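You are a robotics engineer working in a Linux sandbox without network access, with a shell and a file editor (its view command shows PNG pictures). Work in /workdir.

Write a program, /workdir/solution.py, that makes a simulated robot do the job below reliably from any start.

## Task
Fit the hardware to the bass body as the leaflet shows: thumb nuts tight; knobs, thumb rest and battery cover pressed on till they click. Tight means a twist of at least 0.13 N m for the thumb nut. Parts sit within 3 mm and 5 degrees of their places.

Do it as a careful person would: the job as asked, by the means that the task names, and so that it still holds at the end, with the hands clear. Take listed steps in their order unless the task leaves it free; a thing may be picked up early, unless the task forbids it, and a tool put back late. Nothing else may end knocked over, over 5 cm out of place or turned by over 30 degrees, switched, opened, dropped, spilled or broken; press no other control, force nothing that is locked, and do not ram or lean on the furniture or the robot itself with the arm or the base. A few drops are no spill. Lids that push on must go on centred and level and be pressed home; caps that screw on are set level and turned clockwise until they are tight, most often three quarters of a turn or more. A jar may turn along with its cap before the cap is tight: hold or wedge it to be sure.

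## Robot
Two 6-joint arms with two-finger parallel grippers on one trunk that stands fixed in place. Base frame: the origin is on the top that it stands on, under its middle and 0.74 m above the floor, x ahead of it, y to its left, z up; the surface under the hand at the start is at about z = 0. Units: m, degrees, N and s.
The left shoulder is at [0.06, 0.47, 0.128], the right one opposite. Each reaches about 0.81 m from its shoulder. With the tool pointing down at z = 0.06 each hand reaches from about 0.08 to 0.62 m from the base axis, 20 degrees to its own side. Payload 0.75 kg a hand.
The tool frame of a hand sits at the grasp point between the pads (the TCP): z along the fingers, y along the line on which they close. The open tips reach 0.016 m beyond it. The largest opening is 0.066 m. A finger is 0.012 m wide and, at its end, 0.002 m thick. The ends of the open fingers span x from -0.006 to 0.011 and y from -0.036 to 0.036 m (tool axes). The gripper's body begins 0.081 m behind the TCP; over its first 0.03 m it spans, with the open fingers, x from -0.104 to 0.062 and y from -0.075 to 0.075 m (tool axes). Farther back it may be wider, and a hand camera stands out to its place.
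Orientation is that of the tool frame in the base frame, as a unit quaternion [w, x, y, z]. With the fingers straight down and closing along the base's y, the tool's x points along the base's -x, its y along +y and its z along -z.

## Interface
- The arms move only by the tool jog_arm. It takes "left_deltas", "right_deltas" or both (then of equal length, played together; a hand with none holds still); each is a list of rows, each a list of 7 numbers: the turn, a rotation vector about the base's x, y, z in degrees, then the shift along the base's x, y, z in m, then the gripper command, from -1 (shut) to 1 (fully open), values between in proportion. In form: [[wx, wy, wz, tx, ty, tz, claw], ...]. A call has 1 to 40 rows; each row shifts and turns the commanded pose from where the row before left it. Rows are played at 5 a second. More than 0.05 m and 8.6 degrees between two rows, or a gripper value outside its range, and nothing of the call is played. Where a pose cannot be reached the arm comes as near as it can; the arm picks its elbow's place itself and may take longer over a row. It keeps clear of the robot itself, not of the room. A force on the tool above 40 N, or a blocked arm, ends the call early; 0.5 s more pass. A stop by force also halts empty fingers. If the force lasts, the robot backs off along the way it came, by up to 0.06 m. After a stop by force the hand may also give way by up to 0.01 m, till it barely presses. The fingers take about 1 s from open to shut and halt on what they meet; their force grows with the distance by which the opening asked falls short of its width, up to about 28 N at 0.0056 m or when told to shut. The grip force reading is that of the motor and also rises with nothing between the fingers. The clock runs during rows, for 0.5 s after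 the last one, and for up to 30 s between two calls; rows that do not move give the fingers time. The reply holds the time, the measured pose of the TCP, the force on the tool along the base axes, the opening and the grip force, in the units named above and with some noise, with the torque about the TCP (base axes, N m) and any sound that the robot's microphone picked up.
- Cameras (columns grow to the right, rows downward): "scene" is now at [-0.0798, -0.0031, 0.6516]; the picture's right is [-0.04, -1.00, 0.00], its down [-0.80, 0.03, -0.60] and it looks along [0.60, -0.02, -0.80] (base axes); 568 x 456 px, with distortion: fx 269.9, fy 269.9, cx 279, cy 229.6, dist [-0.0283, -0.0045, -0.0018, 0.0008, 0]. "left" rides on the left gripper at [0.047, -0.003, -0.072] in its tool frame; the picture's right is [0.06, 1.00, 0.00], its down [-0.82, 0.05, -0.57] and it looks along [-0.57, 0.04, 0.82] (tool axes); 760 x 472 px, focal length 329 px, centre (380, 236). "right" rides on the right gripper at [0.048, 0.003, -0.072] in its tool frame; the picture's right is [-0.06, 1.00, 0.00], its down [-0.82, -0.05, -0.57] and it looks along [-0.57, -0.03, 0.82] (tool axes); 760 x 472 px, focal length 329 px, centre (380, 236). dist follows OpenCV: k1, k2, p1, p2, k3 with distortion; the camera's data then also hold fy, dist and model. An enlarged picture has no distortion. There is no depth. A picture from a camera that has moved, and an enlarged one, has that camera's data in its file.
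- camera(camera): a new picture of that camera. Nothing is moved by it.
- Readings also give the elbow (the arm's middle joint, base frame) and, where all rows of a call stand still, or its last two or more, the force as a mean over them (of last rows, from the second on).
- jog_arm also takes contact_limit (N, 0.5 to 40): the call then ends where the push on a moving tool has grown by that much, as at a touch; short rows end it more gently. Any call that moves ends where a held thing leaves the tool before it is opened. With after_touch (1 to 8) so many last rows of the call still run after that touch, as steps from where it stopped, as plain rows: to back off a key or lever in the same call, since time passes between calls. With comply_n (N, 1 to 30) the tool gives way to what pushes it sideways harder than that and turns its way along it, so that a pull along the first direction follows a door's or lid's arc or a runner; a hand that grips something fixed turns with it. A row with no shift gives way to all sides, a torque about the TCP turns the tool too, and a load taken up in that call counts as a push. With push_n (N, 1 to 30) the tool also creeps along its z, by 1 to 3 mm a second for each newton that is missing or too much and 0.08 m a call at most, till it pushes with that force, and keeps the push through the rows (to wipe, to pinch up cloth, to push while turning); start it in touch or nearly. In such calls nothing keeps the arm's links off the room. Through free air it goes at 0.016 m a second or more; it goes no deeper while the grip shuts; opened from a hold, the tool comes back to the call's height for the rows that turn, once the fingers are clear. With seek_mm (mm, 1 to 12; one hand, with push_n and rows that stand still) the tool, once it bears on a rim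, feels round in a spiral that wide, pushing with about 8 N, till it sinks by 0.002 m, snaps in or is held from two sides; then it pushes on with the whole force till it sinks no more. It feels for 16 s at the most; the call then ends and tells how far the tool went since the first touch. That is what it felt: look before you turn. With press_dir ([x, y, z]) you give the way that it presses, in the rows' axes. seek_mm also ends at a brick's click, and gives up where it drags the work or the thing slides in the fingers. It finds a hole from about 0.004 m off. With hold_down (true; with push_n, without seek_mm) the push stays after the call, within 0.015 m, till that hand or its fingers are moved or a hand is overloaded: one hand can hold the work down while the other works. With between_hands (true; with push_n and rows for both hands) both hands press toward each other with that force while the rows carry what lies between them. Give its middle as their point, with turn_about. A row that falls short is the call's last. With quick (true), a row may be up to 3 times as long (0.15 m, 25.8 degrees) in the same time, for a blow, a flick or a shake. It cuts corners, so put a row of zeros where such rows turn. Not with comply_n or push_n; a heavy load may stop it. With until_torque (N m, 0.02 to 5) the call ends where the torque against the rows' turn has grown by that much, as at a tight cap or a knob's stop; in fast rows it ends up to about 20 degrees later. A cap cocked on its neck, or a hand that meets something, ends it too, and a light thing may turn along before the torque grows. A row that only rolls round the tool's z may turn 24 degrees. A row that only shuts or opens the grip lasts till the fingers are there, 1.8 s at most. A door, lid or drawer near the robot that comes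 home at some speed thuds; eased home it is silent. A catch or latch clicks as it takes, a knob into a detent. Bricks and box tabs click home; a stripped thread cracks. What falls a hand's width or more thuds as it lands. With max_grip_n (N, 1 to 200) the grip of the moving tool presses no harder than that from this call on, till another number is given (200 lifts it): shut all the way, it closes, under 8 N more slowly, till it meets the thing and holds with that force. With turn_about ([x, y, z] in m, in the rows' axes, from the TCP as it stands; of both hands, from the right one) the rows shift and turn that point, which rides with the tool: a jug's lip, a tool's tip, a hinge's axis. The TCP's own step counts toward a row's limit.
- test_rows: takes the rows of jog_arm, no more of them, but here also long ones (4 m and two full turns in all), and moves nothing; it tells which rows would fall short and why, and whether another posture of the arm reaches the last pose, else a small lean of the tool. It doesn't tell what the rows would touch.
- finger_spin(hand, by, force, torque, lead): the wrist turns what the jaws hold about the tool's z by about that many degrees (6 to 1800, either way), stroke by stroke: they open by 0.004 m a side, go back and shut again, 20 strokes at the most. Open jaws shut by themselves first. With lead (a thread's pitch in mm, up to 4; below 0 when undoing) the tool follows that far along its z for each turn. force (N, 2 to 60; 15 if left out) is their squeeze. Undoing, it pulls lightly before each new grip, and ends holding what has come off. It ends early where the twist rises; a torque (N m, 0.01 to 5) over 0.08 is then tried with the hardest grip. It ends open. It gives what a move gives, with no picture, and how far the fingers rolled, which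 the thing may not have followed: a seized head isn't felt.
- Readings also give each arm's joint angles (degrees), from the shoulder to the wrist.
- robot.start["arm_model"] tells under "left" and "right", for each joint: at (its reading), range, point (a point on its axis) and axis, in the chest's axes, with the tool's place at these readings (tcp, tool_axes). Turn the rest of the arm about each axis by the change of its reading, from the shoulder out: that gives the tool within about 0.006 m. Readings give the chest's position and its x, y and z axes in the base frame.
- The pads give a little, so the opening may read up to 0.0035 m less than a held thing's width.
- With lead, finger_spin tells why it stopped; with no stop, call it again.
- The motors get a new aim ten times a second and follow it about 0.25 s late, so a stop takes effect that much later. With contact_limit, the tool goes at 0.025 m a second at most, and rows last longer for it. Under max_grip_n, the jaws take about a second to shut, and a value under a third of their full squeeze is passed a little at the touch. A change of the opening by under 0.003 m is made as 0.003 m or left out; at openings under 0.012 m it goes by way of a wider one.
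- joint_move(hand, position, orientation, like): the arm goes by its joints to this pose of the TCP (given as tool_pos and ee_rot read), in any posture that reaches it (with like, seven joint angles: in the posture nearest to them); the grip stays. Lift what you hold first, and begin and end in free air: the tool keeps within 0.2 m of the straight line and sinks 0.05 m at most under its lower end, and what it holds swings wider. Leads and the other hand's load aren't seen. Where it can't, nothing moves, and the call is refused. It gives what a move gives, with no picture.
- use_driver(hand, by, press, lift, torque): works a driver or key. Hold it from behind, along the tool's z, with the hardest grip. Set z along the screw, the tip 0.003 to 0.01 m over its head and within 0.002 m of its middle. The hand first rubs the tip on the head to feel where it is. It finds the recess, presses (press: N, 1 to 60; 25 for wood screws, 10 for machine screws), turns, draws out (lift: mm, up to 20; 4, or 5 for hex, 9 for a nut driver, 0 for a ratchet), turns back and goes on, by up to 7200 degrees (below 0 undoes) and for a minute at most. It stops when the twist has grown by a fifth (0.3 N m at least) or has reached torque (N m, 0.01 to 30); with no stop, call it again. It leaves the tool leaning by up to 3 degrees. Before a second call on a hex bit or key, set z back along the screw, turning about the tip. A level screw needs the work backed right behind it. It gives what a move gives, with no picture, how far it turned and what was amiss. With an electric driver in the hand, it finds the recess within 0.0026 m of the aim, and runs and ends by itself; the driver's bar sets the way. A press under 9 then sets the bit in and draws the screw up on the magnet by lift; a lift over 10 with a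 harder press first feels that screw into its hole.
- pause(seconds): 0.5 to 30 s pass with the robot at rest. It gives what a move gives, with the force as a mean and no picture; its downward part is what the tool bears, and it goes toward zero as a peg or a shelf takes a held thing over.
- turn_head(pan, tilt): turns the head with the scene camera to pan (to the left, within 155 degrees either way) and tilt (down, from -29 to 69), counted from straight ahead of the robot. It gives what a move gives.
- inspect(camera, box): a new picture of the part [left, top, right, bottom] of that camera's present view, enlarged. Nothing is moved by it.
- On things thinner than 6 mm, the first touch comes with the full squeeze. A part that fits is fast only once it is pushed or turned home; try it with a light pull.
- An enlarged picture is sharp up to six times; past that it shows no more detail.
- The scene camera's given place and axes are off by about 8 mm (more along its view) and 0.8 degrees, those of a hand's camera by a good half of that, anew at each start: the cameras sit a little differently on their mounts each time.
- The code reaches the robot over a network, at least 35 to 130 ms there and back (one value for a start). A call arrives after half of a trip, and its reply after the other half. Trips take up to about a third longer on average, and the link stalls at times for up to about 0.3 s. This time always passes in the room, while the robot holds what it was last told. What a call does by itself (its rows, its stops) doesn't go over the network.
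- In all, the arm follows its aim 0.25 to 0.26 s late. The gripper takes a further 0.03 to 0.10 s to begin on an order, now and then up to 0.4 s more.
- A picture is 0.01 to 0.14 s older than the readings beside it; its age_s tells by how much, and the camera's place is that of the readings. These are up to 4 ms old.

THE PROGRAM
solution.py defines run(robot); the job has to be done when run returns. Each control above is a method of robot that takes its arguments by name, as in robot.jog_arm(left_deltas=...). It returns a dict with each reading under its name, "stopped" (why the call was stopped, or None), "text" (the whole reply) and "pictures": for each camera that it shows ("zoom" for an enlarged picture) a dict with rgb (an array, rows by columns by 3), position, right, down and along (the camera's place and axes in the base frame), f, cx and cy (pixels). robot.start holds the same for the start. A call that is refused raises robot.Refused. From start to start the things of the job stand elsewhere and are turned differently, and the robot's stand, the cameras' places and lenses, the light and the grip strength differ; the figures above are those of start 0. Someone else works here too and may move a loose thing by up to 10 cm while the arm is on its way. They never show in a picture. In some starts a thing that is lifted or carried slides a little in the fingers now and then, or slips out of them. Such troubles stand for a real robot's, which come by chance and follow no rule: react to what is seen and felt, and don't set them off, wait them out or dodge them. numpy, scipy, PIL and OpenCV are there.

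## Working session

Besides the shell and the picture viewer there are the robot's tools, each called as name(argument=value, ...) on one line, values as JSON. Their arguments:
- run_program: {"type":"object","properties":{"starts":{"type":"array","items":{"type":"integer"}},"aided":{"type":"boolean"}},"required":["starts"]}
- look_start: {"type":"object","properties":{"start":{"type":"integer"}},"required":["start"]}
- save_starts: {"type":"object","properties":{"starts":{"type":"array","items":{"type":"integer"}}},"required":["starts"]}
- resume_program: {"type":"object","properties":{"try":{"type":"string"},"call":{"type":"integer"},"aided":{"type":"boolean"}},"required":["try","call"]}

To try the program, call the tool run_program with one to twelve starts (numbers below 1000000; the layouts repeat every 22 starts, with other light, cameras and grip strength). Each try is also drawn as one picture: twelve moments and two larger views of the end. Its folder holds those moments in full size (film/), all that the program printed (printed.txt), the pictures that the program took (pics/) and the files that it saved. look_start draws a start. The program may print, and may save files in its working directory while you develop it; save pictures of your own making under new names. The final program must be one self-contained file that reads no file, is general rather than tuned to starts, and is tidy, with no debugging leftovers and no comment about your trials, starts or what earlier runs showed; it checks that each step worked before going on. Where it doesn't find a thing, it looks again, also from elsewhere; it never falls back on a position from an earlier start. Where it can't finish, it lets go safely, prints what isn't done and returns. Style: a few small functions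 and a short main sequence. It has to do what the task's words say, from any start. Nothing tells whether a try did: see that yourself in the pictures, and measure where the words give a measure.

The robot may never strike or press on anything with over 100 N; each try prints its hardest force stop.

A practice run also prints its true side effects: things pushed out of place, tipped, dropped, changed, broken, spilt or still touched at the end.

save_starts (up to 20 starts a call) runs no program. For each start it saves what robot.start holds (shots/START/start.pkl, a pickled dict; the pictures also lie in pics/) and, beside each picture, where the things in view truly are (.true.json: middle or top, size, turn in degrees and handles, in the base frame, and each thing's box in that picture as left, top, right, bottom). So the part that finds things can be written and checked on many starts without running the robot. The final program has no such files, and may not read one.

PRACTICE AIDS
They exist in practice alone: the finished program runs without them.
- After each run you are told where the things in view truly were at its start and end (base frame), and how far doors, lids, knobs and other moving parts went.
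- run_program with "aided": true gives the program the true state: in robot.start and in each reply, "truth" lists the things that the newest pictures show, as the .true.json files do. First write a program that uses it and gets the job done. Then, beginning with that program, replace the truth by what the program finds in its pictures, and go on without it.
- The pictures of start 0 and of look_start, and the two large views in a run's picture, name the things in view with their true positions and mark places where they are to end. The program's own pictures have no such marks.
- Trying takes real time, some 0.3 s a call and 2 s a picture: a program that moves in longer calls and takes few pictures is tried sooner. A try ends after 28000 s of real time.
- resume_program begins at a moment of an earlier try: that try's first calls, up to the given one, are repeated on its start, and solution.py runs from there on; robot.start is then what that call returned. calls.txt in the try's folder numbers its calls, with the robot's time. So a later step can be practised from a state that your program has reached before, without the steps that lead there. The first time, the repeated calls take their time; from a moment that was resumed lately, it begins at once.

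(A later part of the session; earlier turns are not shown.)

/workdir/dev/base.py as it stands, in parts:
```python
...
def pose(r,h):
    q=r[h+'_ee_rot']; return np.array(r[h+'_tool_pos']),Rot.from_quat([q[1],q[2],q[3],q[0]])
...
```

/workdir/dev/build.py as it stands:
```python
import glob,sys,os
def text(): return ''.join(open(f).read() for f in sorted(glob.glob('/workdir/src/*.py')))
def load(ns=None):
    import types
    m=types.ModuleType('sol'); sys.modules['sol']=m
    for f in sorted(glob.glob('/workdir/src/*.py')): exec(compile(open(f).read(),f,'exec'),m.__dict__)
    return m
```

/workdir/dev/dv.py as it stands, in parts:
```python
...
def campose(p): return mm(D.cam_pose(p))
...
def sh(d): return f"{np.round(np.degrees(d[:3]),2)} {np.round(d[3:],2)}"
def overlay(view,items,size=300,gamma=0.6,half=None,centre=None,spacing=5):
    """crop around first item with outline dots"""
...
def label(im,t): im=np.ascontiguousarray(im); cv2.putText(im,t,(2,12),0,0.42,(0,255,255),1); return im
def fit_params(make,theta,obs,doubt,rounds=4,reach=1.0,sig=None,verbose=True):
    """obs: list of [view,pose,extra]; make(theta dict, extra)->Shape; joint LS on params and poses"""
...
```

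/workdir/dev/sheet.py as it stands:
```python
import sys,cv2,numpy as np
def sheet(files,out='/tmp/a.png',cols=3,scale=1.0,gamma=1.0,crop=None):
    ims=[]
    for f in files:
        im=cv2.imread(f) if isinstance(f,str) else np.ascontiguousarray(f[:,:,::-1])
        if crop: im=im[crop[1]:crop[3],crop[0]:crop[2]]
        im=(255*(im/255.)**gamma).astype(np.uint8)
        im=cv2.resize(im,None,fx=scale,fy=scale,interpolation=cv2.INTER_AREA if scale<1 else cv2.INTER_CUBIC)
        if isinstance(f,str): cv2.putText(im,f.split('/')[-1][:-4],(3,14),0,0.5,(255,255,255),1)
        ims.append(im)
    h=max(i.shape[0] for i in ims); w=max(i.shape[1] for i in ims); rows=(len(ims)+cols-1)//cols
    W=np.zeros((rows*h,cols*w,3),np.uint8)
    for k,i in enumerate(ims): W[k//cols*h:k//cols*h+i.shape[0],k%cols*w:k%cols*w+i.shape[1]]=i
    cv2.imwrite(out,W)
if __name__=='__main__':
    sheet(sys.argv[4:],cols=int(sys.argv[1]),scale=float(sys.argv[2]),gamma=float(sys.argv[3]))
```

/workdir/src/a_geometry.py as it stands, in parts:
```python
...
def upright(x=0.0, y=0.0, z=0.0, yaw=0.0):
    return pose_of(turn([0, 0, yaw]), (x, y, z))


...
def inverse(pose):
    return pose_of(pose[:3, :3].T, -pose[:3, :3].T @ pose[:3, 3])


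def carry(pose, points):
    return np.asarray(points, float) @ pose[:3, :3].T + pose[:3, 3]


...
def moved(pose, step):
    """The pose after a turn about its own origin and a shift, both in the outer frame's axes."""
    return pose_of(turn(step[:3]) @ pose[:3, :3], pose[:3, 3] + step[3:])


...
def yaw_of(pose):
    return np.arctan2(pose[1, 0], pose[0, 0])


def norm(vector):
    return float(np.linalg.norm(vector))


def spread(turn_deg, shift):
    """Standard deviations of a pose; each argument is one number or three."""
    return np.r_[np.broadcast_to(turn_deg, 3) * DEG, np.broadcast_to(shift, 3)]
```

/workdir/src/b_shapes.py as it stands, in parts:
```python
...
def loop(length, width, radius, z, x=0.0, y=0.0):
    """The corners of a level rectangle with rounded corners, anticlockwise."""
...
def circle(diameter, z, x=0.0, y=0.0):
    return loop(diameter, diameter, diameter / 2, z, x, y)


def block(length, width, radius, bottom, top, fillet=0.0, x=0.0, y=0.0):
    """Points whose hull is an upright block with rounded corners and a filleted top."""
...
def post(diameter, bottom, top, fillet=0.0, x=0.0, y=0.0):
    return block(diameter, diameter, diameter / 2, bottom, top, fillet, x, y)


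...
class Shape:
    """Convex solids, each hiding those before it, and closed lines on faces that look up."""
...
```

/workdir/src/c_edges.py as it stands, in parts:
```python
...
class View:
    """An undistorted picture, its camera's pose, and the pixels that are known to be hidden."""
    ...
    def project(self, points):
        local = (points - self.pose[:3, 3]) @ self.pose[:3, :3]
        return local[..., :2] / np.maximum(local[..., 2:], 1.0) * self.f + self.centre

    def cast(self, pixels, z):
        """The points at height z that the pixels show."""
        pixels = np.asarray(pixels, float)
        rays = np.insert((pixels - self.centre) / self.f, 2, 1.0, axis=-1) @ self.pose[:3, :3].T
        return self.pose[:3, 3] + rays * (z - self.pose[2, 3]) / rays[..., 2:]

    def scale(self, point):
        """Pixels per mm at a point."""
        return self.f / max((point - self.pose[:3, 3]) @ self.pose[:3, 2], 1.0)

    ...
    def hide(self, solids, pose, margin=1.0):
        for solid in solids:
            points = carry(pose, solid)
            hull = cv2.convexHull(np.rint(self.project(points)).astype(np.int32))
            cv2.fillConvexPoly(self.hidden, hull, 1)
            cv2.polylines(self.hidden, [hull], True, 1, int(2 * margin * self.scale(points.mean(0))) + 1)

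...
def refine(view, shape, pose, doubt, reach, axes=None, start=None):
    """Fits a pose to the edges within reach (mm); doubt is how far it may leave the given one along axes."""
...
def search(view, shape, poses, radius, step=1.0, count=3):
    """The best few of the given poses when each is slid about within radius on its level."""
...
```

View /tmp/a.png

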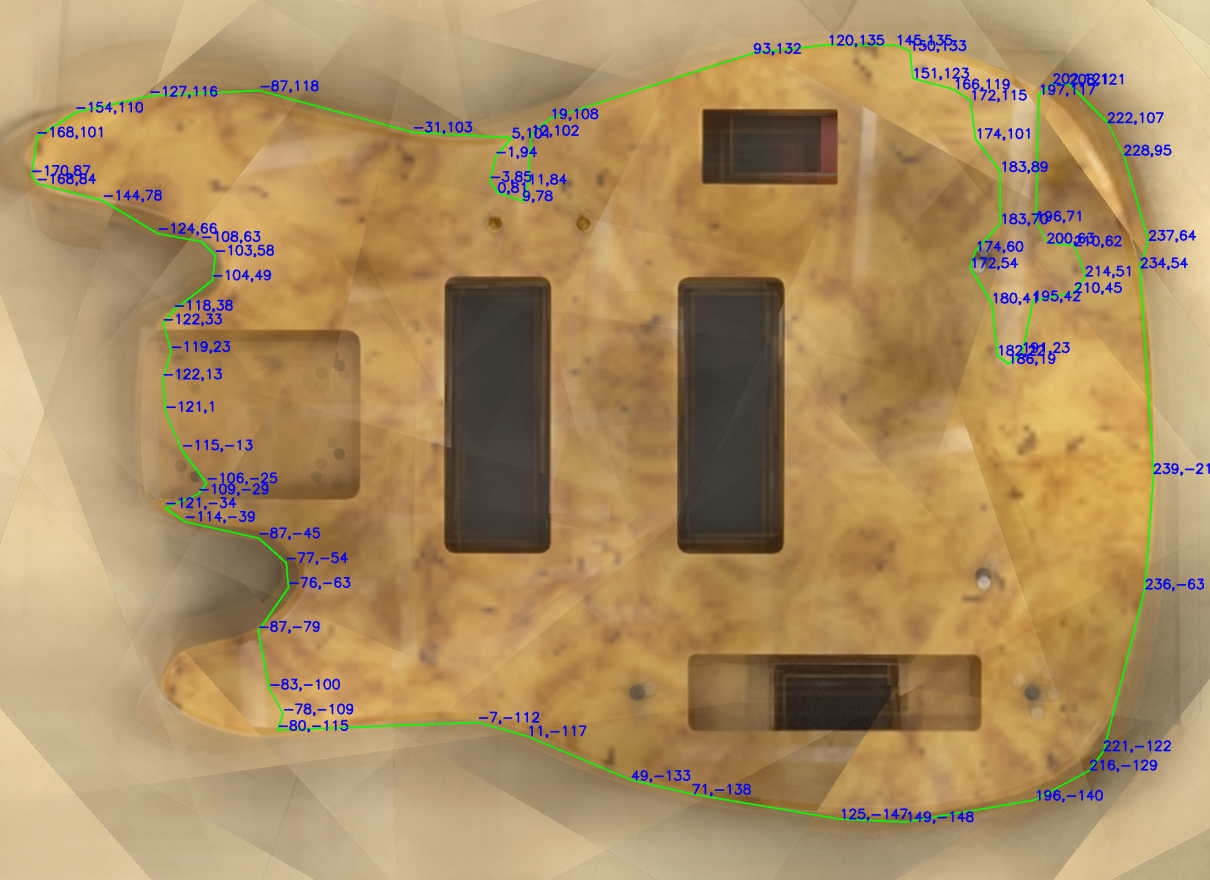

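```bash
cd /workdir && cat > src/d_kit.py <<'E'


# ---------------------------------------------------------------- the kit

# The body's frame lies on its top face in the middle of the first pickup pocket, x toward the tail.
BODY_TOP = 40.0
BODY_RIM = np.array([
    (-172, 92), (-166, 104), (-150, 112), (-87, 118), (-31, 104), (0, 102), (20, 108), (93, 132), (135, 136),
    (170, 132), (200, 122), (222, 105), (234, 60), (240, -10), (236, -63), (222, -120), (214, -130), (196, -140),
    (140, -148), (71, -138), (45, -132), (0, -113), (-30, -112), (-85, -117), (-110, -112), (-122, -99),
    (-114, -87), (-85, -79), (-75, -62), (-85, -46), (-122, -36), (-124, 0), (-122, 34), (-104, 48), (-104, 62),
    (-124, 67), (-150, 78)], float)
BODY_SLOPES = [loop(90, 64, 4, 0, -94, 0), np.array([(170, 140, 0), (245, 140, 0), (245, 20, 0)], float)]
POCKETS = [(loop(39, 101, 3, 0), 14), (loop(39, 101, 3, 0, 85), 14), (loop(49.4, 27.4, 0, 0, 99, 98), 23),
           (loop(107, 28, 3, 0, 123, -101), 13)]
STUDS = ([post(6, 0, 16, 1, x, -101) for x in (51, 195)] + [post(6, 0, 13, 1, 177, y) for y in (-58, 58)]
         + [post(5, 0, 8, 1, x, 70) for x in (-1, 31)])
BODY = Shape([], [rim for rim, _ in POCKETS])

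SHAFTS = (-36, 0, 36)
STRINGS = (-28.5, -9.5, 9.5, 28.5)
SHAPES = {
    "battery": Shape([block(45.6, 26.4, 1.6, 0, 17.5, 1.3, x=-1.4)], [loop(0, 23, 0, 17.5, x=11.4)]),
    "preamp": Shape([block(50, 26, 1, 0, 17.5, 1)], [circle(9, 17.8, x) for x in (-12, 12)]),
    "pickup": Shape([block(38, 100, 4, 0, 27.7, 1.5)], [circle(8.3, 28, x, y) for x in (-8.5, 8.5) for y in STRINGS]),
    "control plate": Shape([block(170, 38, 11, 10, 15.5, 1)] + [post(10.7, 15.5, 18, 0, x) for x in SHAFTS]
                           + [post(5.8, 18, 32.5, 0.7, x) for x in SHAFTS],
                           [circle(6.8, 15.5, x) for x in (-72, 72)]),
    "bridge plate": Shape([block(52, 138, 4.5, 0, 5, 0.5), block(52, 84, 2.5, 5, 12, 0.7)],
                          [circle(6.6, 5, 0, y) for y in (-58, 58)] + [loop(30.8, 14.8, 0, 12, 0, y) for y in STRINGS]),
    "thumb nut": Shape([post(14, 0, 6), post(22, 6, 16)], [circle(7, 16), circle(21.8, 16)]),
    "saddle": Shape([block(30, 14, 1, 0, 16.7, 1)],
                    [loop(27, 2, 0, 16.8)] + [circle(2.6, 16.8, x, y) for x in (-8, 8) for y in (-3.6, 3.6)]),
    "knob": Shape([np.vstack([post(19.4, 0, 14.6), circle(13, 16.7), circle(5, 17.9)])]),
    "thumb rest": Shape([block(52, 14, 4, 0, 14.5, 1.6)], [circle(5.7, 14.6, x) for x in (-16, 16)]),
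    "battery cover": Shape([block(48, 26, 1, 0, 4.5), block(58, 36, 3, 4.5, 12.5, 1)]),
}
E
cat > src/e_body.py <<'E'


# ---------------------------------------------------------------- finding the body

def join_tiles(tiles, pose):
    """One view made of overlapping enlarged pictures from one camera, their exposures matched."""
    f = max(tile["f"] for tile in tiles)
    boxes = [np.r_[-tile["cx"], -tile["cy"], tile["rgb"].shape[1] - tile["cx"], tile["rgb"].shape[0] - tile["cy"]]
             * f / tile["f"] for tile in tiles]
    low, high = np.min(boxes, 0)[:2], np.max(boxes, 0)[2:]
    size = tuple((high - low).astype(int))
    total, weight = np.zeros(size[::-1] + (3,), np.float32), np.full(size[::-1] + (1,), 1e-6, np.float32)
    for tile, box in zip(tiles, boxes):
        warp = np.c_[np.eye(2) * f / tile["f"], box[:2] - low]
        rgb = cv2.warpAffine(tile["rgb"].astype(np.float32), warp, size, flags=cv2.INTER_CUBIC)
        inner = np.pad(np.ones(np.subtract(tile["rgb"].shape[:2], 6), np.uint8), 3)
        share = cv2.warpAffine(cv2.distanceTransform(inner, cv2.DIST_L1, 3), warp, size)[..., None]
        both = ((share > 1) & (weight > 1))[..., 0]
        if both.any():
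            rgb *= (total[both] / weight[both]).mean(0) / rgb[both].mean(0)
        total += rgb * share
        weight += share
    view = View({"rgb": np.clip(total / weight, 0, 255).astype(np.uint8), "f": f, "cx": -low[0], "cy": -low[1]}, pose)
    view.hidden[weight[..., 0] < 1] = 1
    return view


def flatten(view, image, frame, corner, size, cell):
    """The image resampled on the plane z = 0 of a frame; columns go along its x and rows along its y."""
    lens = np.array([[view.f, 0, view.centre[0]], [0, view.f, view.centre[1]], [0, 0, 1]])
    cells = np.array([[cell, 0, corner[0]], [0, cell, corner[1]], [0, 0, 0], [0, 0, 1]])
    warp = lens @ (inverse(view.pose) @ frame)[:3] @ cells
    flat = cv2.warpPerspective(image, warp, size, flags=cv2.INTER_LINEAR | cv2.WARP_INVERSE_MAP)
    shown = cv2.warpPerspective(1 - view.hidden, warp, size, flags=cv2.INTER_NEAREST | cv2.WARP_INVERSE_MAP)
    ahead = warp[2, 0] * np.arange(size[0]) + warp[2, 1] * np.arange(size[1])[:, None] + warp[2, 2] > 10
    return flat, (shown > 0) & ahead


def paint(image, points, corner, cell, value):
    cv2.fillPoly(image, [np.rint((points[:, :2] - corner) / cell * 8).astype(np.int32)], value, shift=3)


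def find_body(view):
    """The body's level pose, from its amber colour, its outline and its pockets."""
    corner, cell = np.array([0, -450]), 4
    flat, _ = flatten(view, view.smooth, upright(z=BODY_TOP), corner, (175, 225), cell)
    amber = np.log((flat[..., 0] + 10) / (flat[..., 2] + 10))
    amber = np.clip(amber - np.median(amber), 0, 0.4)
    rim = np.c_[BODY_RIM, np.zeros(len(BODY_RIM))]
    guesses = []
    for yaw in np.arange(0, 360, 3) * DEG:
        stamp = np.zeros((141, 141), np.float32)
        paint(stamp, carry(upright(yaw=yaw), rim), -70 * cell, cell, 1)
        stamp -= 0.7 * cv2.dilate(stamp, np.ones((13, 13)))
        _, score, _, place = cv2.minMaxLoc(cv2.filter2D(amber, -1, stamp, borderType=cv2.BORDER_CONSTANT))
        guesses.append((score, *(corner + cell * np.array(place)), BODY_TOP, yaw))
    guess = upright(*max(guesses)[1:])
    poses = [guess @ upright(z=z, yaw=yaw * DEG) for yaw in np.arange(-4, 4.1) for z in (-15, 0, 15)]
    fits = [refine(view, BODY, pose, spread(1, 10), 3) for pose in search(view, BODY, poses, 20, 2, 4)]
    return max(fits, key=lambda fit: fit.support)


def levelled(camera, body):
    """The camera's and the body's poses, moved together so that the body lies level on the table."""
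    level = upright(*body[:2, 3], BODY_TOP, yaw_of(body))
    return level @ inverse(body) @ camera, level


class Grain:
    """The wood grain of the body's top, by which any camera that sees it can be placed."""
    CORNER, SPAN = np.array([-190.0, -180.0]), np.array([470, 350])
    COARSE, FINE = 1.2, 0.4

    def __init__(self, view, body):
        self.maps = {}
        for cell in (self.COARSE, self.FINE):
            top = np.zeros((self.SPAN / cell).astype(int)[::-1], np.uint8)
            paint(top, BODY_RIM, self.CORNER, cell, 1)
            for patch in BODY_SLOPES:
                paint(top, patch, self.CORNER, cell, 0)
            top = cv2.distanceTransform(top, cv2.DIST_L2, 3) * cell > 8
            view.hide(STUDS + [rim for rim, _ in POCKETS], body, 2)
            self.maps[cell] = self.figure(view, body, cell, top)

    def figure(self, view, body, cell, top=True):
        """The fine detail of the top as the view shows it, and where it is valid."""
        image = cv2.GaussianBlur(view.rgb[..., :2].mean(2, np.float32), (0, 0),
                                 np.clip(0.4 * cell * view.f / norm(view.pose[2, 3] - BODY_TOP), 0.3, 3))
        grey, valid = flatten(view, np.log(image + 10), body, self.CORNER, tuple((self.SPAN / cell).astype(int)), cell)
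        valid = (valid & top).astype(np.float32)
        near, wide = (cv2.GaussianBlur(grey * valid, (0, 0), width / cell)
                      / (cv2.GaussianBlur(valid, (0, 0), width / cell) + 1e-6) for width in (0.4, 3))
        return (near - wide) * valid, valid

    def match(self, view, body, cell, half, reach):
        """Points of the top and the pixels at which the view shows them."""
        known, known_valid = self.maps[cell]
        seen, seen_valid = self.figure(view, body, cell)
        whole = cv2.blur(known_valid * seen_valid, (2 * half + 1,) * 2) > (0.97 if reach < 10 else 0.75)
        edge, pairs = half + reach, []
        places = np.argwhere(whole[edge:-edge:half, edge:-edge:half]) * half + edge
        for y, x in places[::len(places) // 500 + 1]:
            scores = cv2.matchTemplate(seen[y - edge:y + edge + 1, x - edge:x + edge + 1],
                                       known[y - half:y + half + 1, x - half:x + half + 1], cv2.TM_CCOEFF_NORMED)
            _, best, _, (i, j) = cv2.minMaxLoc(scores)
            if best > 0.55 and 0 < i < 2 * reach and 0 < j < 2 * reach:
                pairs.append((x, y, *(np.array([x + i, y + j]) - reach + summit(scores[j - 1:j + 2, i - 1:i + 2]))))
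        pairs = np.array(pairs, float).reshape(-1, 2, 2)
        if len(pairs) >= 8:
            _, agree = cv2.findHomography(pairs[:, 0], pairs[:, 1], cv2.RANSAC, 2.0 if cell > 1 else 1.0)
            pairs = pairs[agree.ravel() > 0]
        points = np.insert(pairs * cell + self.CORNER, 2, 0, axis=2)
        return points[:, 0], view.project(carry(body, points[:, 1]))

    def place_camera(self, view, body, doubt, rough=False):
        """Corrects the view's pose against the body; returns how many patches of grain agree."""
        stages = [(self.COARSE, 12, 30), (self.COARSE, 10, 6)] * rough + [(self.FINE, 14, 9), (self.FINE, 14, 4)]
        given = view.pose
        for stage in stages:
            points, pixels = self.match(view, body, *stage)
            if len(points) < 8:
                view.pose = given
                return 0
            points = carry(body, points)
            noise = 0.2 * stage[0] / self.FINE * view.scale(points.mean(0)) * max(1, np.sqrt(len(points) / 30))

            def misses(step):
                view.pose = moved(given, step * doubt)
                return np.r_[(view.project(points) - pixels).ravel() / noise, step]

            misses(optimize.least_squares(misses, gap(view.pose, given) / doubt, loss="soft_l1").x)
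        return len(points)


def summit(values):
    """Where the paraboloid through 3 x 3 values peaks, from their middle."""
    slope = np.array([values[1, 2] - values[1, 0], values[2, 1] - values[0, 1]]) / 2
    skew = (values[2, 2] + values[0, 0] - values[0, 2] - values[2, 0]) / 4
    bend = np.array([[values[1, ::2].sum(), skew], [skew, values[::2, 1].sum()]]) - np.eye(2) * 2.00001 * values[1, 1]
    return np.clip(-np.linalg.solve(bend, slope), -1, 1)
E
cat > dev/tbody.py <<'E'
from dv import *
ims=[]; out={}
for s in range(22,34):
    L,V=D.load(f'/workdir/runs/007_start{s}'); Z=[v['pic'] for v in V if v['kind']=='inspect']; t=time.time()
    v=join_tiles(Z[:8],campose(Z[0])); f=find_body(v); t1=time.time()-t
    z=join_tiles(Z[8:],v.pose); g=refine(z,BODY,f.pose,spread(1,10),1.5)
    b=L[0][2]['truth'][0]; B0=upright(b['centre'][0]*1000,b['centre'][1]*1000,40,b['yaw']*DEG)@upright(-34,6)
    print(s,round(t1,1),np.round([f.support,g.support],2),sh(gap(g.pose,B0)),sh(gap(g.pose,f.pose)))
    cam=B0@inverse(g.pose)@v.pose; v.pose=cam; z.pose=cam; out[s]=(v,z,B0,L[0][2]['truth'])
    fl,_=flatten(v,v.rgb,np.eye(4),(-50,-800),(300,500),3); fl=np.ascontiguousarray(fl.transpose(1,0,2)[::-1,::-1])
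    for y in range(-700,700,100): cv2.line(fl,(499-(y+800)//3,0),(499-(y+800)//3,8 if y else 20),(0,255,0))
    for x in range(0,800,100): cv2.line(fl,(490,299-(x+50)//3),(499,299-(x+50)//3),(0,255,0))
    ims.append(label(fl,str(s)))
pickle.dump(out,open('/tmp/surv.pkl','wb')); sheet(ims,cols=3,gamma=.8)
E
python3 dev/tbody.py
```

```text
22 1.0 [0.92 0.92] [ 0.46 -0.31 -0.77] [2.77 5.2  4.69] [ 0.14 -0.1   0.02] [ 0.38 -0.3  -0.68]
23 1.0 [0.91 0.9 ] [ 0.49  0.23 -0.8 ] [ 0.41 -5.15 -8.24] [ 0.03 -0.01  0.02] [ 0.2  -0.09 -0.3 ]
24 0.9 [0.92 0.93] [0.4  0.   0.59] [-6.77  5.11 -2.7 ] [0.04 0.01 0.01] [-0.16 -0.25  0.07]
25 0.9 [0.93 0.91] [ 0.01  0.01 -0.9 ] [ 6.22 -0.52  0.76] [-0.05  0.01 -0.04] [ 0.01 -0.17 -0.13]
26 0.9 [0.95 0.96] [ 0.1   0.9  -0.01] [-12.91   4.78  -3.19] [0.07 0.09 0.06] [-0.65 -0.32  0.7 ]
27 0.9 [0.91 0.96] [0.45 0.05 0.14] [-9.25  1.27 17.07] [-0.15  0.26 -0.15] [-0.93 -0.06  0.99]
28 0.8 [0.9  0.89] [ 0.33  0.55 -0.52] [ -4.77   5.21 -13.09] [ 0.01  0.02 -0.  ] [-0.21 -0.09  0.09]
29 0.9 [0.95 0.96] [0.81 0.55 0.08] [-7.37 10.99 -5.53] [ 0.12 -0.02  0.03] [-0.15 -0.12  0.11]
30 0.9 [0.95 0.96] [ 0.34  0.3  -1.07] [-7.07 -4.92  1.11] [ 0.09 -0.01  0.06] [-0.28 -0.29  0.19]
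31 1.0 [0.9  0.95] [0.12 0.15 0.47] [ 0.03 -1.16 -8.76] [-0.06 -0.05 -0.02] [ 0.14 -0.22 -0.69]
32 0.9 [0.92 0.92] [ 0.15  0.26 -0.06] [-13.13   5.02  13.97] [0.02 0.04 0.01] [-0.17 -0.19 -0.04]
33 0.9 [0.96 0.97] [-0.07 -1.   -0.25] [ 17.87 -12.24   5.09] [ 0.07 -0.09  0.07] [ 0.14 -0.4  -0.55]
```

View /tmp/a.png

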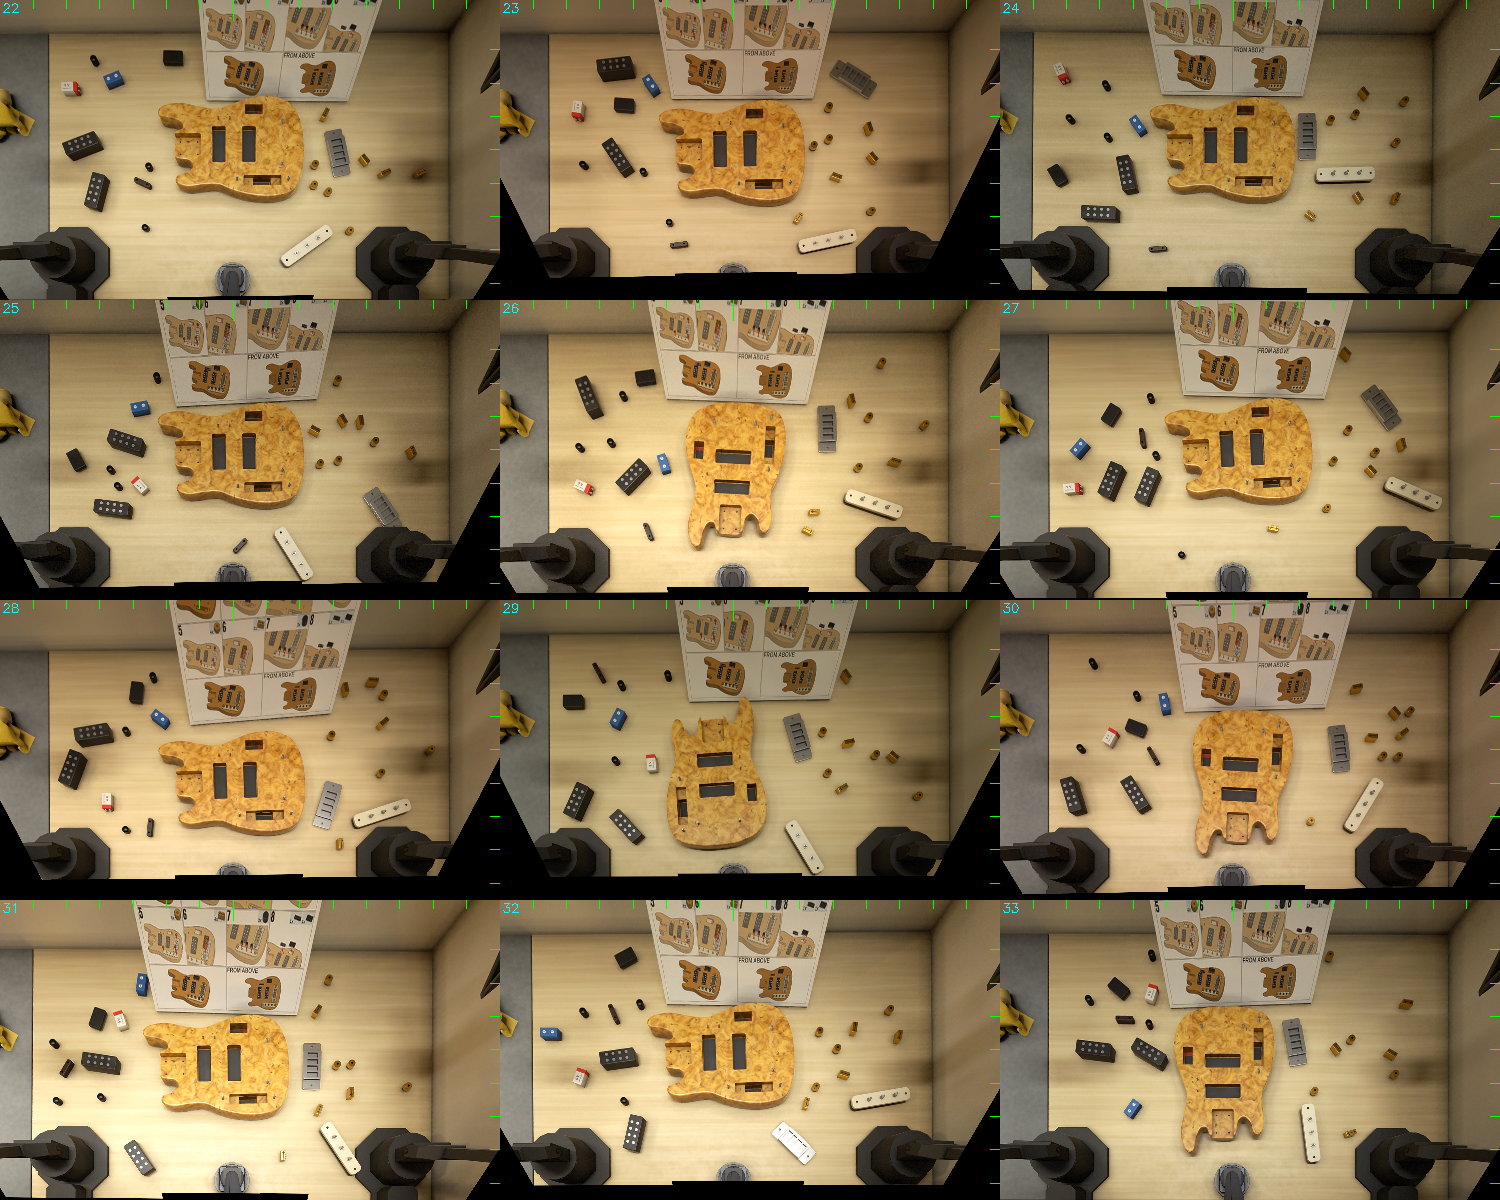

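```bash
cd /workdir && python3 - <<'E'
import json,glob
names={}
for f in glob.glob('shots/*/pics/*.true.json'):
    for t in json.load(open(f))['things']: names.setdefault(t['name'],t)
for k,t in names.items(): print(k,t['size'],t['foot_top_z'],[x for x in t if x not in('name','centre','size','yaw','tilt','foot_top_z','box')])
E
cat > dev/leaf.py <<'E'
from dv import *
S=pickle.load(open('/tmp/surv.pkl','rb'))
mk=lambda t,e:Shape([np.array([(0,y*t['w']/2,t['b']) for y in(-1,1)]+[(t['x'],y*t['w']/2,t['h']) for y in(-1,1)])])
v=S[22][0]; k=v.rgb.shape[1]/620; ky=v.rgb.shape[0]/320
u=np.array([(280,120),(405,122),(279,18),(422,19)])*[k,ky]
def f(p):
    P=upright(p[0],p[1],0,p[2]); return (v.project(carry(P,[(0,210,0),(0,-210,0),(p[3],210,p[4]),(p[3],-210,p[4])]))-u).ravel()
r=optimize.least_squares(f,[550,-130,0,100,280]); print(r.x,np.abs(r.fun).max())
th=dict(w=420,b=0,x=r.x[3],h=r.x[4]); obs=[]
for s,(v,z,B,tr) in S.items():
    t=time.time(); ps=search(v,mk(th,0),[upright(550,0,0,a*DEG) for a in np.arange(-12,12.1,1.5)],220,5,4)
    F=max((refine(v,mk(th,0),p,spread((.1,.1,3),(20,20,.5)),8) for p in ps),key=lambda f:f.support); obs.append([v,F.pose,0]); print(s,F.pose[:2,3],round(yaw_of(F.pose)/DEG,1),round(F.support,2),round(time.time()-t,1),end=' | ')
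th=fit_params(mk,th,obs,spread((.1,.1,3),(20,20,.5)),reach=5,sig=dict(x=30,h=30,w=10,b=1))
sheet([overlay(o[0],[(mk(th,0),o[1])],300,spacing=3) for o in obs],cols=6)
E
python3 dev/leaf.py
```

```text
bass body [0.413, 0.284, 0.056] [0.0, 0.056] []
pickup [0.038, 0.1, 0.028] [0.0, 0.028] []
preamp module [0.05, 0.026, 0.018] [0.0, 0.018] []
block battery [0.048, 0.026, 0.018] [0.0, 0.018] []
bridge plate [0.052, 0.138, 0.012] [0.0, 0.012] []
saddle [0.03, 0.014, 0.017] [0.0, 0.017] []
control plate [0.17, 0.038, 0.032] [0.0, 0.033] []
battery cover [0.058, 0.036, 0.012] [0.0, 0.013] []
thumb rest [0.052, 0.014, 0.015] [0.0, 0.015] []
dome knob [0.02, 0.019, 0.018] [0.0, 0.018] []
[ 541.56 -135.58    0.    155.98  260.99] 7.725277125767207
22 [ 540.1  -131.99] -0.6 0.76 0.5 | 23 [552.28 -30.91] 0.2 0.7 0.4 | 24 [562.32  -0.78] -0.8 0.68 0.5 | 25 [540.35 -39.  ] 3.1 0.71 0.4 | 26 [545.73  -7.75] -2.3 0.81 0.4 | 27 [555.75 -63.76] -2.2 0.62 0.5 | 28 [490.98 -81.82] 4.7 0.69 0.4 | 29 [547.58 -78.48] 1.0 0.67 0.4 | 30 [520.8  -63.57] 1.8 0.8 0.4 | 31 [503.72  18.97] -1.6 0.76 0.4 | 32 [532.63 -15.17] -1.1 0.61 0.4 | 33 [526.88 -24.  ] 2.1 0.74 0.4 | w=423.64(0.68) b=0.16(0.98) x=151.03(0.61) h=262.08(0.65) | sup [0.92 0.98 0.98 0.99 0.96 0.94 0.98 0.97 0.96 0.97 0.93 0.97]
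```

View /tmp/a.png

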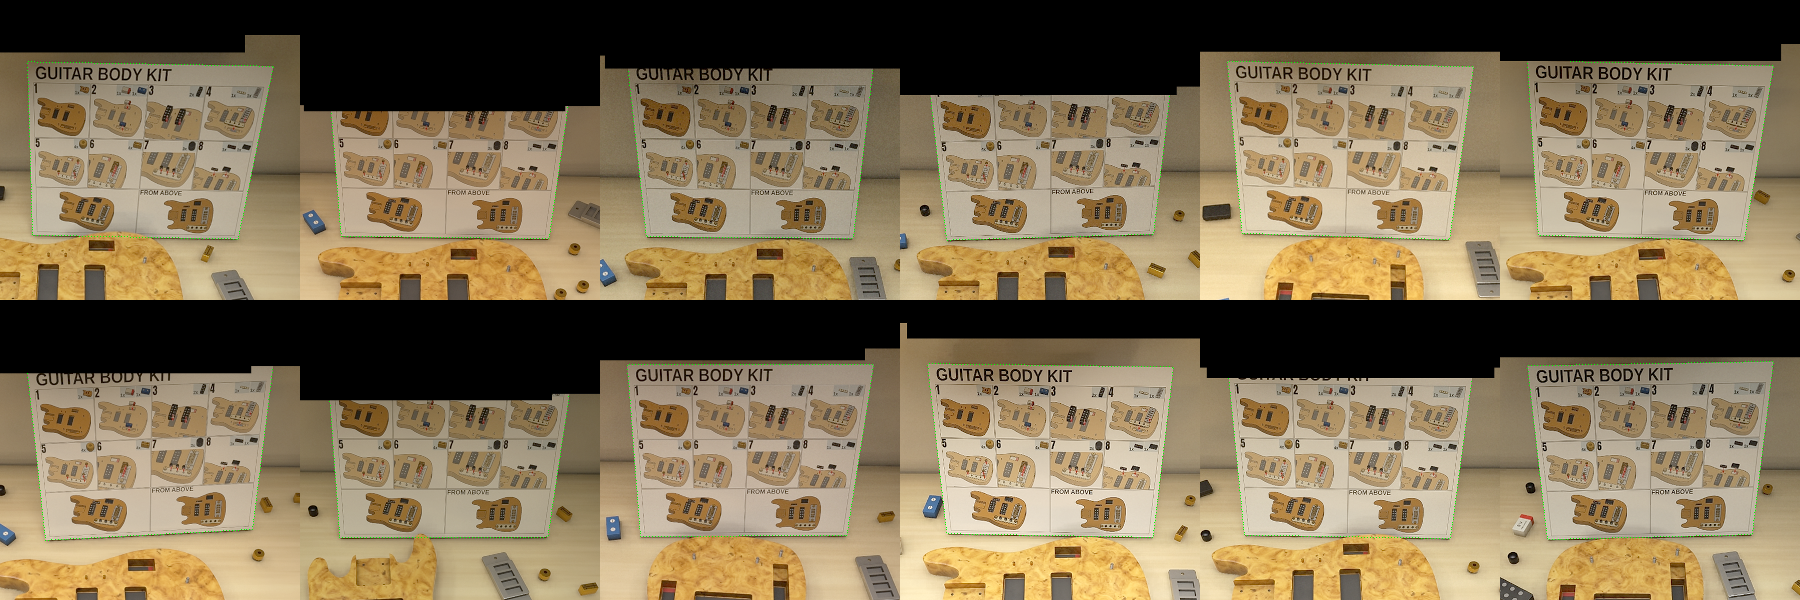

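```bash
cd /workdir && cat >> dev/dv.py <<'E'
NAMES={'preamp module':'preamp','block battery':'battery','dome knob':'knob'}
def truths(tr): return [(NAMES.get(t['name'],t['name']),upright(t['centre'][0]*1000,t['centre'][1]*1000,t['foot_top_z'][0]*1000,t['yaw']*DEG)) for t in tr if t['name']!='bass body']
E
cat > dev/col.py <<'E'
from dv import *
S=pickle.load(open('/tmp/surv.pkl','rb')); st={}
for s,(v,z,B,tr) in S.items():
    small=cv2.resize(v.rgb,None,fx=.25,fy=.25,interpolation=cv2.INTER_AREA); bg=cv2.resize(cv2.medianBlur(small,31),v.rgb.shape[1::-1])
    d=np.log((v.smooth+10)/(bg+10.)); F=np.dstack([d.mean(2),d[...,2]-d[...,0],d[...,1]-(d[...,0]+d[...,2])/2])
    for k,P in truths(tr):
        f=max((refine(v,SHAPES[k],p,spread((.1,.1,3),(5,5,1.5)),2) for p in search(v,SHAPES[k],[P],14,1)),key=lambda f:f.support)
        m=np.zeros(v.hidden.shape,np.uint8); cv2.fillConvexPoly(m,cv2.convexHull(v.project(carry(f.pose,np.vstack(SHAPES[k].solids[:2]))).astype(np.int32)),1); m=cv2.erode(m,np.ones((3,3)))
        st.setdefault(k,[]).append(np.r_[np.median(F[m>0],0),f.support,f.strength,norm(f.pose[:2,3]-P[:2,3])])
for k,a in st.items(): a=np.array(a); print(k.ljust(14),len(a),'min',a.min(0),'med',np.median(a,0),'max',a.max(0))
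E
python3 dev/col.py
```

```text
pickup         24 min [-1.39  0.09 -0.1   0.84  0.47  0.44] med [-1.23  0.31 -0.08  0.95  0.55  2.15] max [-0.67  0.36 -0.04  0.98  0.59  5.4 ]
preamp         12 min [-0.73  1.18 -0.11  0.96  0.56  0.97] med [-0.6   1.26 -0.09  0.98  0.58  2.02] max [-0.54  1.33 -0.08  0.99  0.6   4.84]
battery        12 min [-0.33  0.06 -0.09  0.72  0.32  0.94] med [-0.06  0.21 -0.08  0.83  0.36  1.7 ] max [ 0.13  0.32 -0.05  0.91  0.4   6.15]
bridge plate   12 min [-0.52  0.16 -0.08  0.57  0.18  0.45] med [-0.39  0.31 -0.07  0.81  0.27  2.26] max [ 0.22  0.45 -0.04  0.83  0.3   4.54]
saddle         48 min [-1.03 -1.09  0.04  0.53  0.22  0.25] med [-0.85 -0.95  0.24  0.77  0.34  2.58] max [-0.15 -0.09  0.28  0.9   0.44  6.41]
control plate  12 min [ 0.17  0.2  -0.05  0.55  0.2   0.51] med [ 0.22  0.21 -0.04  0.7   0.26  3.1 ] max [ 0.37  0.23 -0.02  0.79  0.32  7.19]
battery cover  12 min [-1.59  0.27 -0.11  0.5   0.29  0.47] med [-1.52  0.33 -0.09  0.71  0.38  1.59] max [-1.43  0.37 -0.07  0.93  0.49  4.73]
thumb rest     12 min [-1.59 -0.15 -0.13  0.67  0.39  1.  ] med [-1.31  0.01 -0.11  0.87  0.49  2.1 ] max [-0.82  0.18 -0.08  0.91  0.52  5.79]
knob           36 min [-1.98 -0.14 -0.11  0.94  0.55  0.41] med [-1.84  0.03 -0.07  0.96  0.58  1.98] max [-1.72  0.26 -0.03  0.98  0.59  6.24]
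```

```bash
cd /workdir && python3 - <<'E'
s=open('src/d_kit.py').read()
s+='''

@dataclass
class Kind:
    """What is common to parts of one name. Its frame lies in the middle of the part's foot."""
    name: str
    colour: str
    ways: int  # turns about z in which it looks and fits the same; 0 if it is round
    places: list  # x, y and z of the part's foot in the body's frame

    def __post_init__(self):
        self.shape = SHAPES[self.name]
        self.points = np.vstack(self.shape.solids)
        self.size = self.points.max(0) - self.points.min(0)
        self.height = self.points[:, 2].max()
        self.places = [upright(*place) for place in self.places]


KINDS = [
    Kind("battery", "red", 1, [(99, 98, -23)]),
    Kind("preamp", "blue", 2, [(123, -101, -32)]),
    Kind("pickup", "black", 2, [(0, 0, -14), (85, 0, -14)]),
    Kind("control plate", "pale", 2, [(123, -101, -10)]),
    Kind("bridge plate", "pale", 2, [(177, 0, 0)]),
    Kind("thumb nut", "brass", 0, [(51, -101, 5.5), (195, -101, 5.5), (177, -58, 5), (177, 58, 5)]),
    Kind("saddle", "brass", 2, [(177, y, 5) for y in STRINGS]),
    Kind("knob", "black", 0, [(123 + x, -101, 9) for x in SHAFTS]),
    Kind("thumb rest", "black", 2, [(15, 70, 0)]),
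    Kind("battery cover", "black", 2, [(99, 98, -4.5)]),
]

LEAFLET = np.array([(x, y, z) for x, z in ((0, 0), (151, 262)) for y in (-212, 212)], float)
SHOULDERS = {"left": np.array([60.0, 470.0]), "right": np.array([60.0, -470.0])}
ROBOT_FEET = [post(100, 0, 60)] + [post(diameter, 0, top, 0, *shoulder) for shoulder in SHOULDERS.values()
                                   for diameter, top in ((215, 15), (150, 160))]
'''
open('src/d_kit.py','w').write(s)
E
cat > src/f_parts.py <<'E'


# ---------------------------------------------------------------- finding the room and the loose parts

def find_leaflet(view):
    shape = Shape([LEAFLET])
    poses = search(view, shape, [upright(550, 0, 0, yaw * DEG) for yaw in np.arange(-15, 15.1, 1.5)], 220, 5, 4)
    fits = [refine(view, shape, pose, spread((0.1, 0.1, 3), (20, 20, 0.5)), 8) for pose in poses]
    return max(fits, key=lambda fit: fit.support)


def find_table(view):
    """The y of the table's right and left edges and the x of its far one, each seen as a dark crease."""
    def crease(corner, size, axis):
        grey, _ = flatten(view, np.log(view.smooth.mean(2) + 10), np.eye(4), corner, size, 2)
        profile = np.median(grey, 1 - axis if axis else 1)
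        return corner[1 - axis] + 2 * np.argmax(ndimage.gaussian_laplace(profile, 2.5))

    return crease((250, -760), (200, 110), 0), crease((250, 480), (200, 110), 0), crease((660, -560), (90, 550), 1)


def colour_maps(view):
    """For each colour of the kit, how well each pixel has it, judged against the table around it."""
    small = cv2.resize(view.rgb, None, fx=0.25, fy=0.25, interpolation=cv2.INTER_AREA)
    covered = cv2.resize(view.hidden, small.shape[1::-1], interpolation=cv2.INTER_NEAREST)
    small = small[tuple(ndimage.distance_transform_edt(covered, return_distances=False, return_indices=True))]
    table = cv2.resize(cv2.medianBlur(small, 2 * int(view.f / 45) + 1), view.rgb.shape[1::-1])
    r, g, b = np.moveaxis(np.log((view.smooth + 10) / (table + np.float32(10))), 2, 0)
    light, cool, green = (r + g + b) / 3, b - r, g - (r + b) / 2

    def above(value, low, high):
        return np.clip((value - low) / (high - low), 0, 1) * (view.hidden == 0)

    maps = {"black": above(-light, 0.5, 0.9) * above(cool, -0.5, -0.3) * above(-cool, -0.9, -0.6),
            "blue": above(cool, 0.6, 0.9),
            "brass": above(-cool, 0.15, 0.45) * above(green, -0.05, 0.05),
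            "pale": above(cool, 0.06, 0.14) * above(light, -1.1, -0.8) * above(-cool, -0.9, -0.6),
            "red": above(-green, 0.25, 0.45) * above(-cool, 0.2, 0.5)}
    return maps


def silhouette(view, points, margin=0):
    mask = np.zeros_like(view.hidden)
    hull = cv2.convexHull(np.rint(view.project(points)).astype(np.int32))
    cv2.fillConvexPoly(mask, hull, 1)
    if margin:
        cv2.polylines(mask, [hull], True, 1, int(2 * margin * view.scale(points.mean(0))) + 1)
    return (mask > 0) & (view.hidden == 0)


def colour_match(view, kind, pose, maps):
    """Near 1 where the part's colour fills its outline and ends there."""
    colour = np.maximum(maps["red"], maps["pale"]) if kind.colour == "red" else maps[kind.colour]
    points = carry(pose, np.vstack(kind.shape.solids[:2]))
    inside = silhouette(view, points)
    around = silhouette(view, points, 5) & ~silhouette(view, points, 1.5)
    if not inside.any() or not around.any():
        return 0.0
    return min(1.0, 0.25 + colour[inside].mean()) * (1 - colour[around].mean()) ** 2


def seeds(view, kind, maps, count):
    """The pixels around which the part's colour is thickest."""
    width = 8 if kind.colour == "red" else np.sqrt(kind.size[0] * kind.size[1]) / 3
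    blur = width * view.f / 800
    density = cv2.GaussianBlur(maps[kind.colour], (0, 0), blur)
    peaks = np.argwhere((density == cv2.dilate(density, np.ones((int(2 * blur),) * 2))) & (density > 0.1))
    return peaks[np.argsort(-density[tuple(peaks.T)])[:count], ::-1]


def turns_of(kind, step_mm):
    """Yaws that tell the kind's poses apart, spaced so that its ends move by about the step."""
    if not kind.ways:
        return [0.0]
    count = int(np.pi * kind.size[:2].max() / step_mm / kind.ways)
    return np.arange(count) * 2 * np.pi / kind.ways / count


def find_kind(view, kind, count, maps):
    """Up to count poses of parts of one kind that stand on the table, with their scores."""
    found = []
    mark = upright(-16) if kind.colour == "red" else np.eye(4)
    for pixel in seeds(view, kind, maps, count + 6):
        x, y, _ = view.cast(pixel, 0.7 * kind.height)
        poses = [upright(x, y, 0, yaw) @ mark for yaw in turns_of(kind, 2.5)]
        poses = search(view, kind.shape, poses, 6 + kind.size[:2].max() / 7, 1.5)
        fits = [refine(view, kind.shape, pose, spread((0.1, 0.1, 4), (5, 5, 1)), 2) for pose in poses]
        found += [(fit.support * colour_match(view, kind, fit.pose, maps) * fit.seen ** 0.5, fit.pose) for fit in fits]
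    best = []
    for score, pose in sorted(found, key=lambda entry: -entry[0]):
        if score > 0.25 and all(norm(pose[:2, 3] - other[:2, 3]) > 0.9 * kind.size[:2].min() for _, other in best):
            best.append((score, pose))
    return best[:count]
E
cat > dev/tfind.py <<'E'
from dv import *
S=pickle.load(open('/tmp/surv.pkl','rb')); ims=[]
ORDER=['pickup','control plate','bridge plate','preamp','battery','battery cover','thumb rest','knob','thumb nut','saddle']
for s,(v,z,B,tr) in S.items():
    t=time.time(); lf=find_leaflet(v); r,l,far=find_table(v)
    v.hidden|=~silhouette(v,loop(far+20,l-r-16,0,0,far/2-18,(l+r)/2))
    v.hide([LEAFLET],lf.pose,3); v.hide(ROBOT_FEET,np.eye(4),5)
    for a,b in zip(BODY_RIM,np.roll(BODY_RIM,1,0)): v.hide([np.array([(*p,z) for p in (a,b) for z in (0,-40)])],B,3)
    cv2.fillPoly(v.hidden,[v.project(carry(B,np.c_[BODY_RIM,0*BODY_RIM[:,0]])).astype(np.int32)],1)
    maps=colour_maps(v); T=truths(tr); msg=''; im=v.rgb.copy(); im[v.hidden>0]//=2
    for n in ORDER:
        k=[k for k in KINDS if k.name==n][0]; N=len(k.places); res=find_kind(v,k,N+1,maps); msg+=f' {n[:2]+n[-2:]} '+','.join('%d'%(a*100) for a,_ in res[:N])+(f'/{res[N][0]*100:.0f}' if len(res)>N else '')
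        if len(res)<N: msg+='MISSING'
        for sc,P in res[:N]:
            e=[(norm(P[:2,3]-Q[:2,3]),abs((yaw_of(P)-yaw_of(Q)+np.pi/max(k.ways,1))%(2*np.pi/max(k.ways,1))-np.pi/max(k.ways,1))/DEG*(k.ways>0)) for m,Q in T if m==n]
            if e and (min(e)[0]>9 or min(e)[1]>6): msg+='BAD%.0f,%.0f'%min(e)
            cv2.polylines(im,[cv2.convexHull(v.project(carry(P,k.points)).astype(np.int32))],True,(0,255,0) if n!='thumb nut' else (0,0,255),2)
            m=silhouette(v,carry(P,k.points),2); v.hidden[m]=1
            for c in maps.values(): c[m]=0
    print(s,round(time.time()-t),r,l,far,msg); ims.append(cv2.resize(im,(620,320),interpolation=cv2.INTER_AREA))
sheet(ims,cols=3,gamma=.8)
E
python3 dev/tfind.py
```

```text
22 11 -650 554 750  piup 95,94 cote 71 brte 80 prmp 96 bary 79 baer 73 thst 86/26 knob 95,94,94/32 thut 66,66,65,64/34 sale 77,72,72,61
23 14 -760 552 750  piup 94,92 cote 71 brte 82 prmp 94 bary 79 baer 55 thst 66/40 knob 95,95,95/31 thut 57,56,54,51/34 sale 85,81,75,73
24 13 -600 602 754  piup 95,39BAD18,0 cote 62 brte 78 prmp 97 bary 85 baer 60/30 thst 70/41 knob 96,96,96 thut 68,64,61,61/38 sale 87,86,74,54
25 13 -650 552 750  piup 95,94 cote 66/46 brte 74 prmp 98 bary 70 baer 73 thst 88/35 knob 97,97,97 thut 62,59,58,57/35 sale 87,78,76,74
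26 12 -648 554 750  piup 94,83 cote 55 brte 81 prmp 93 bary 74 baer 62 thst 84/46 knob 94,94,93 thut 66,63,62,59/33 sale 87,84,72,66
27 12 -650 554 750  piup 96,96 cote 68 brte 81 prmp 99 bary 78 baer 72 thst 90/38 knob 97,96,96 thut 66,65,62,62/33 sale 79,76,73,60
28 12 -650 552 698  piup 93,92 cote 58 brte 69 prmp 92 bary 75 baer 63 thst 83 knob 94,93,93 thut 61,60,57,57/33 sale 88,74,68,59
29 12 -650 552 748  piup 90,35BAD20,0 cote 76 brte 79 prmp 96 bary 69 baer 52/28 thst 89/36 knob 96,95,95/31 thut 59,58,57,55/33 sale 81,79,76,69
30 12 -648 554 750  piup 95,38BAD18,0 cote 56 brte 81 prmp 96 bary 76 baer 70 thst 89/39 knob 95,94,94/27 thut 69,68,63,60/35 sale 65,63,57,53
31 13 -600 602 704  piup 97,32BAD24,0 cote 66 brte 82 prmp 92 bary 77 baer 90/35 thst 88/48 knob 98,98,98 thut 72,70,65,65/34 sale 88,86,65,43
32 14 -598 604 750  piup 96,92 cote 69 brte 55 prmp 94 bary 67 baer 65/27 thst 83/39 knob 97,97,96 thut 62,62,61,59/33 sale 90,86,80,79
33 12 -648 556 750  piup 97,97 cote 70 brte 82 prmp 94 bary 84 baer 76/29 thst 87/27 knob 97,97,97/35 thut 73,68,67,64/36 sale 86,68,68,56
```

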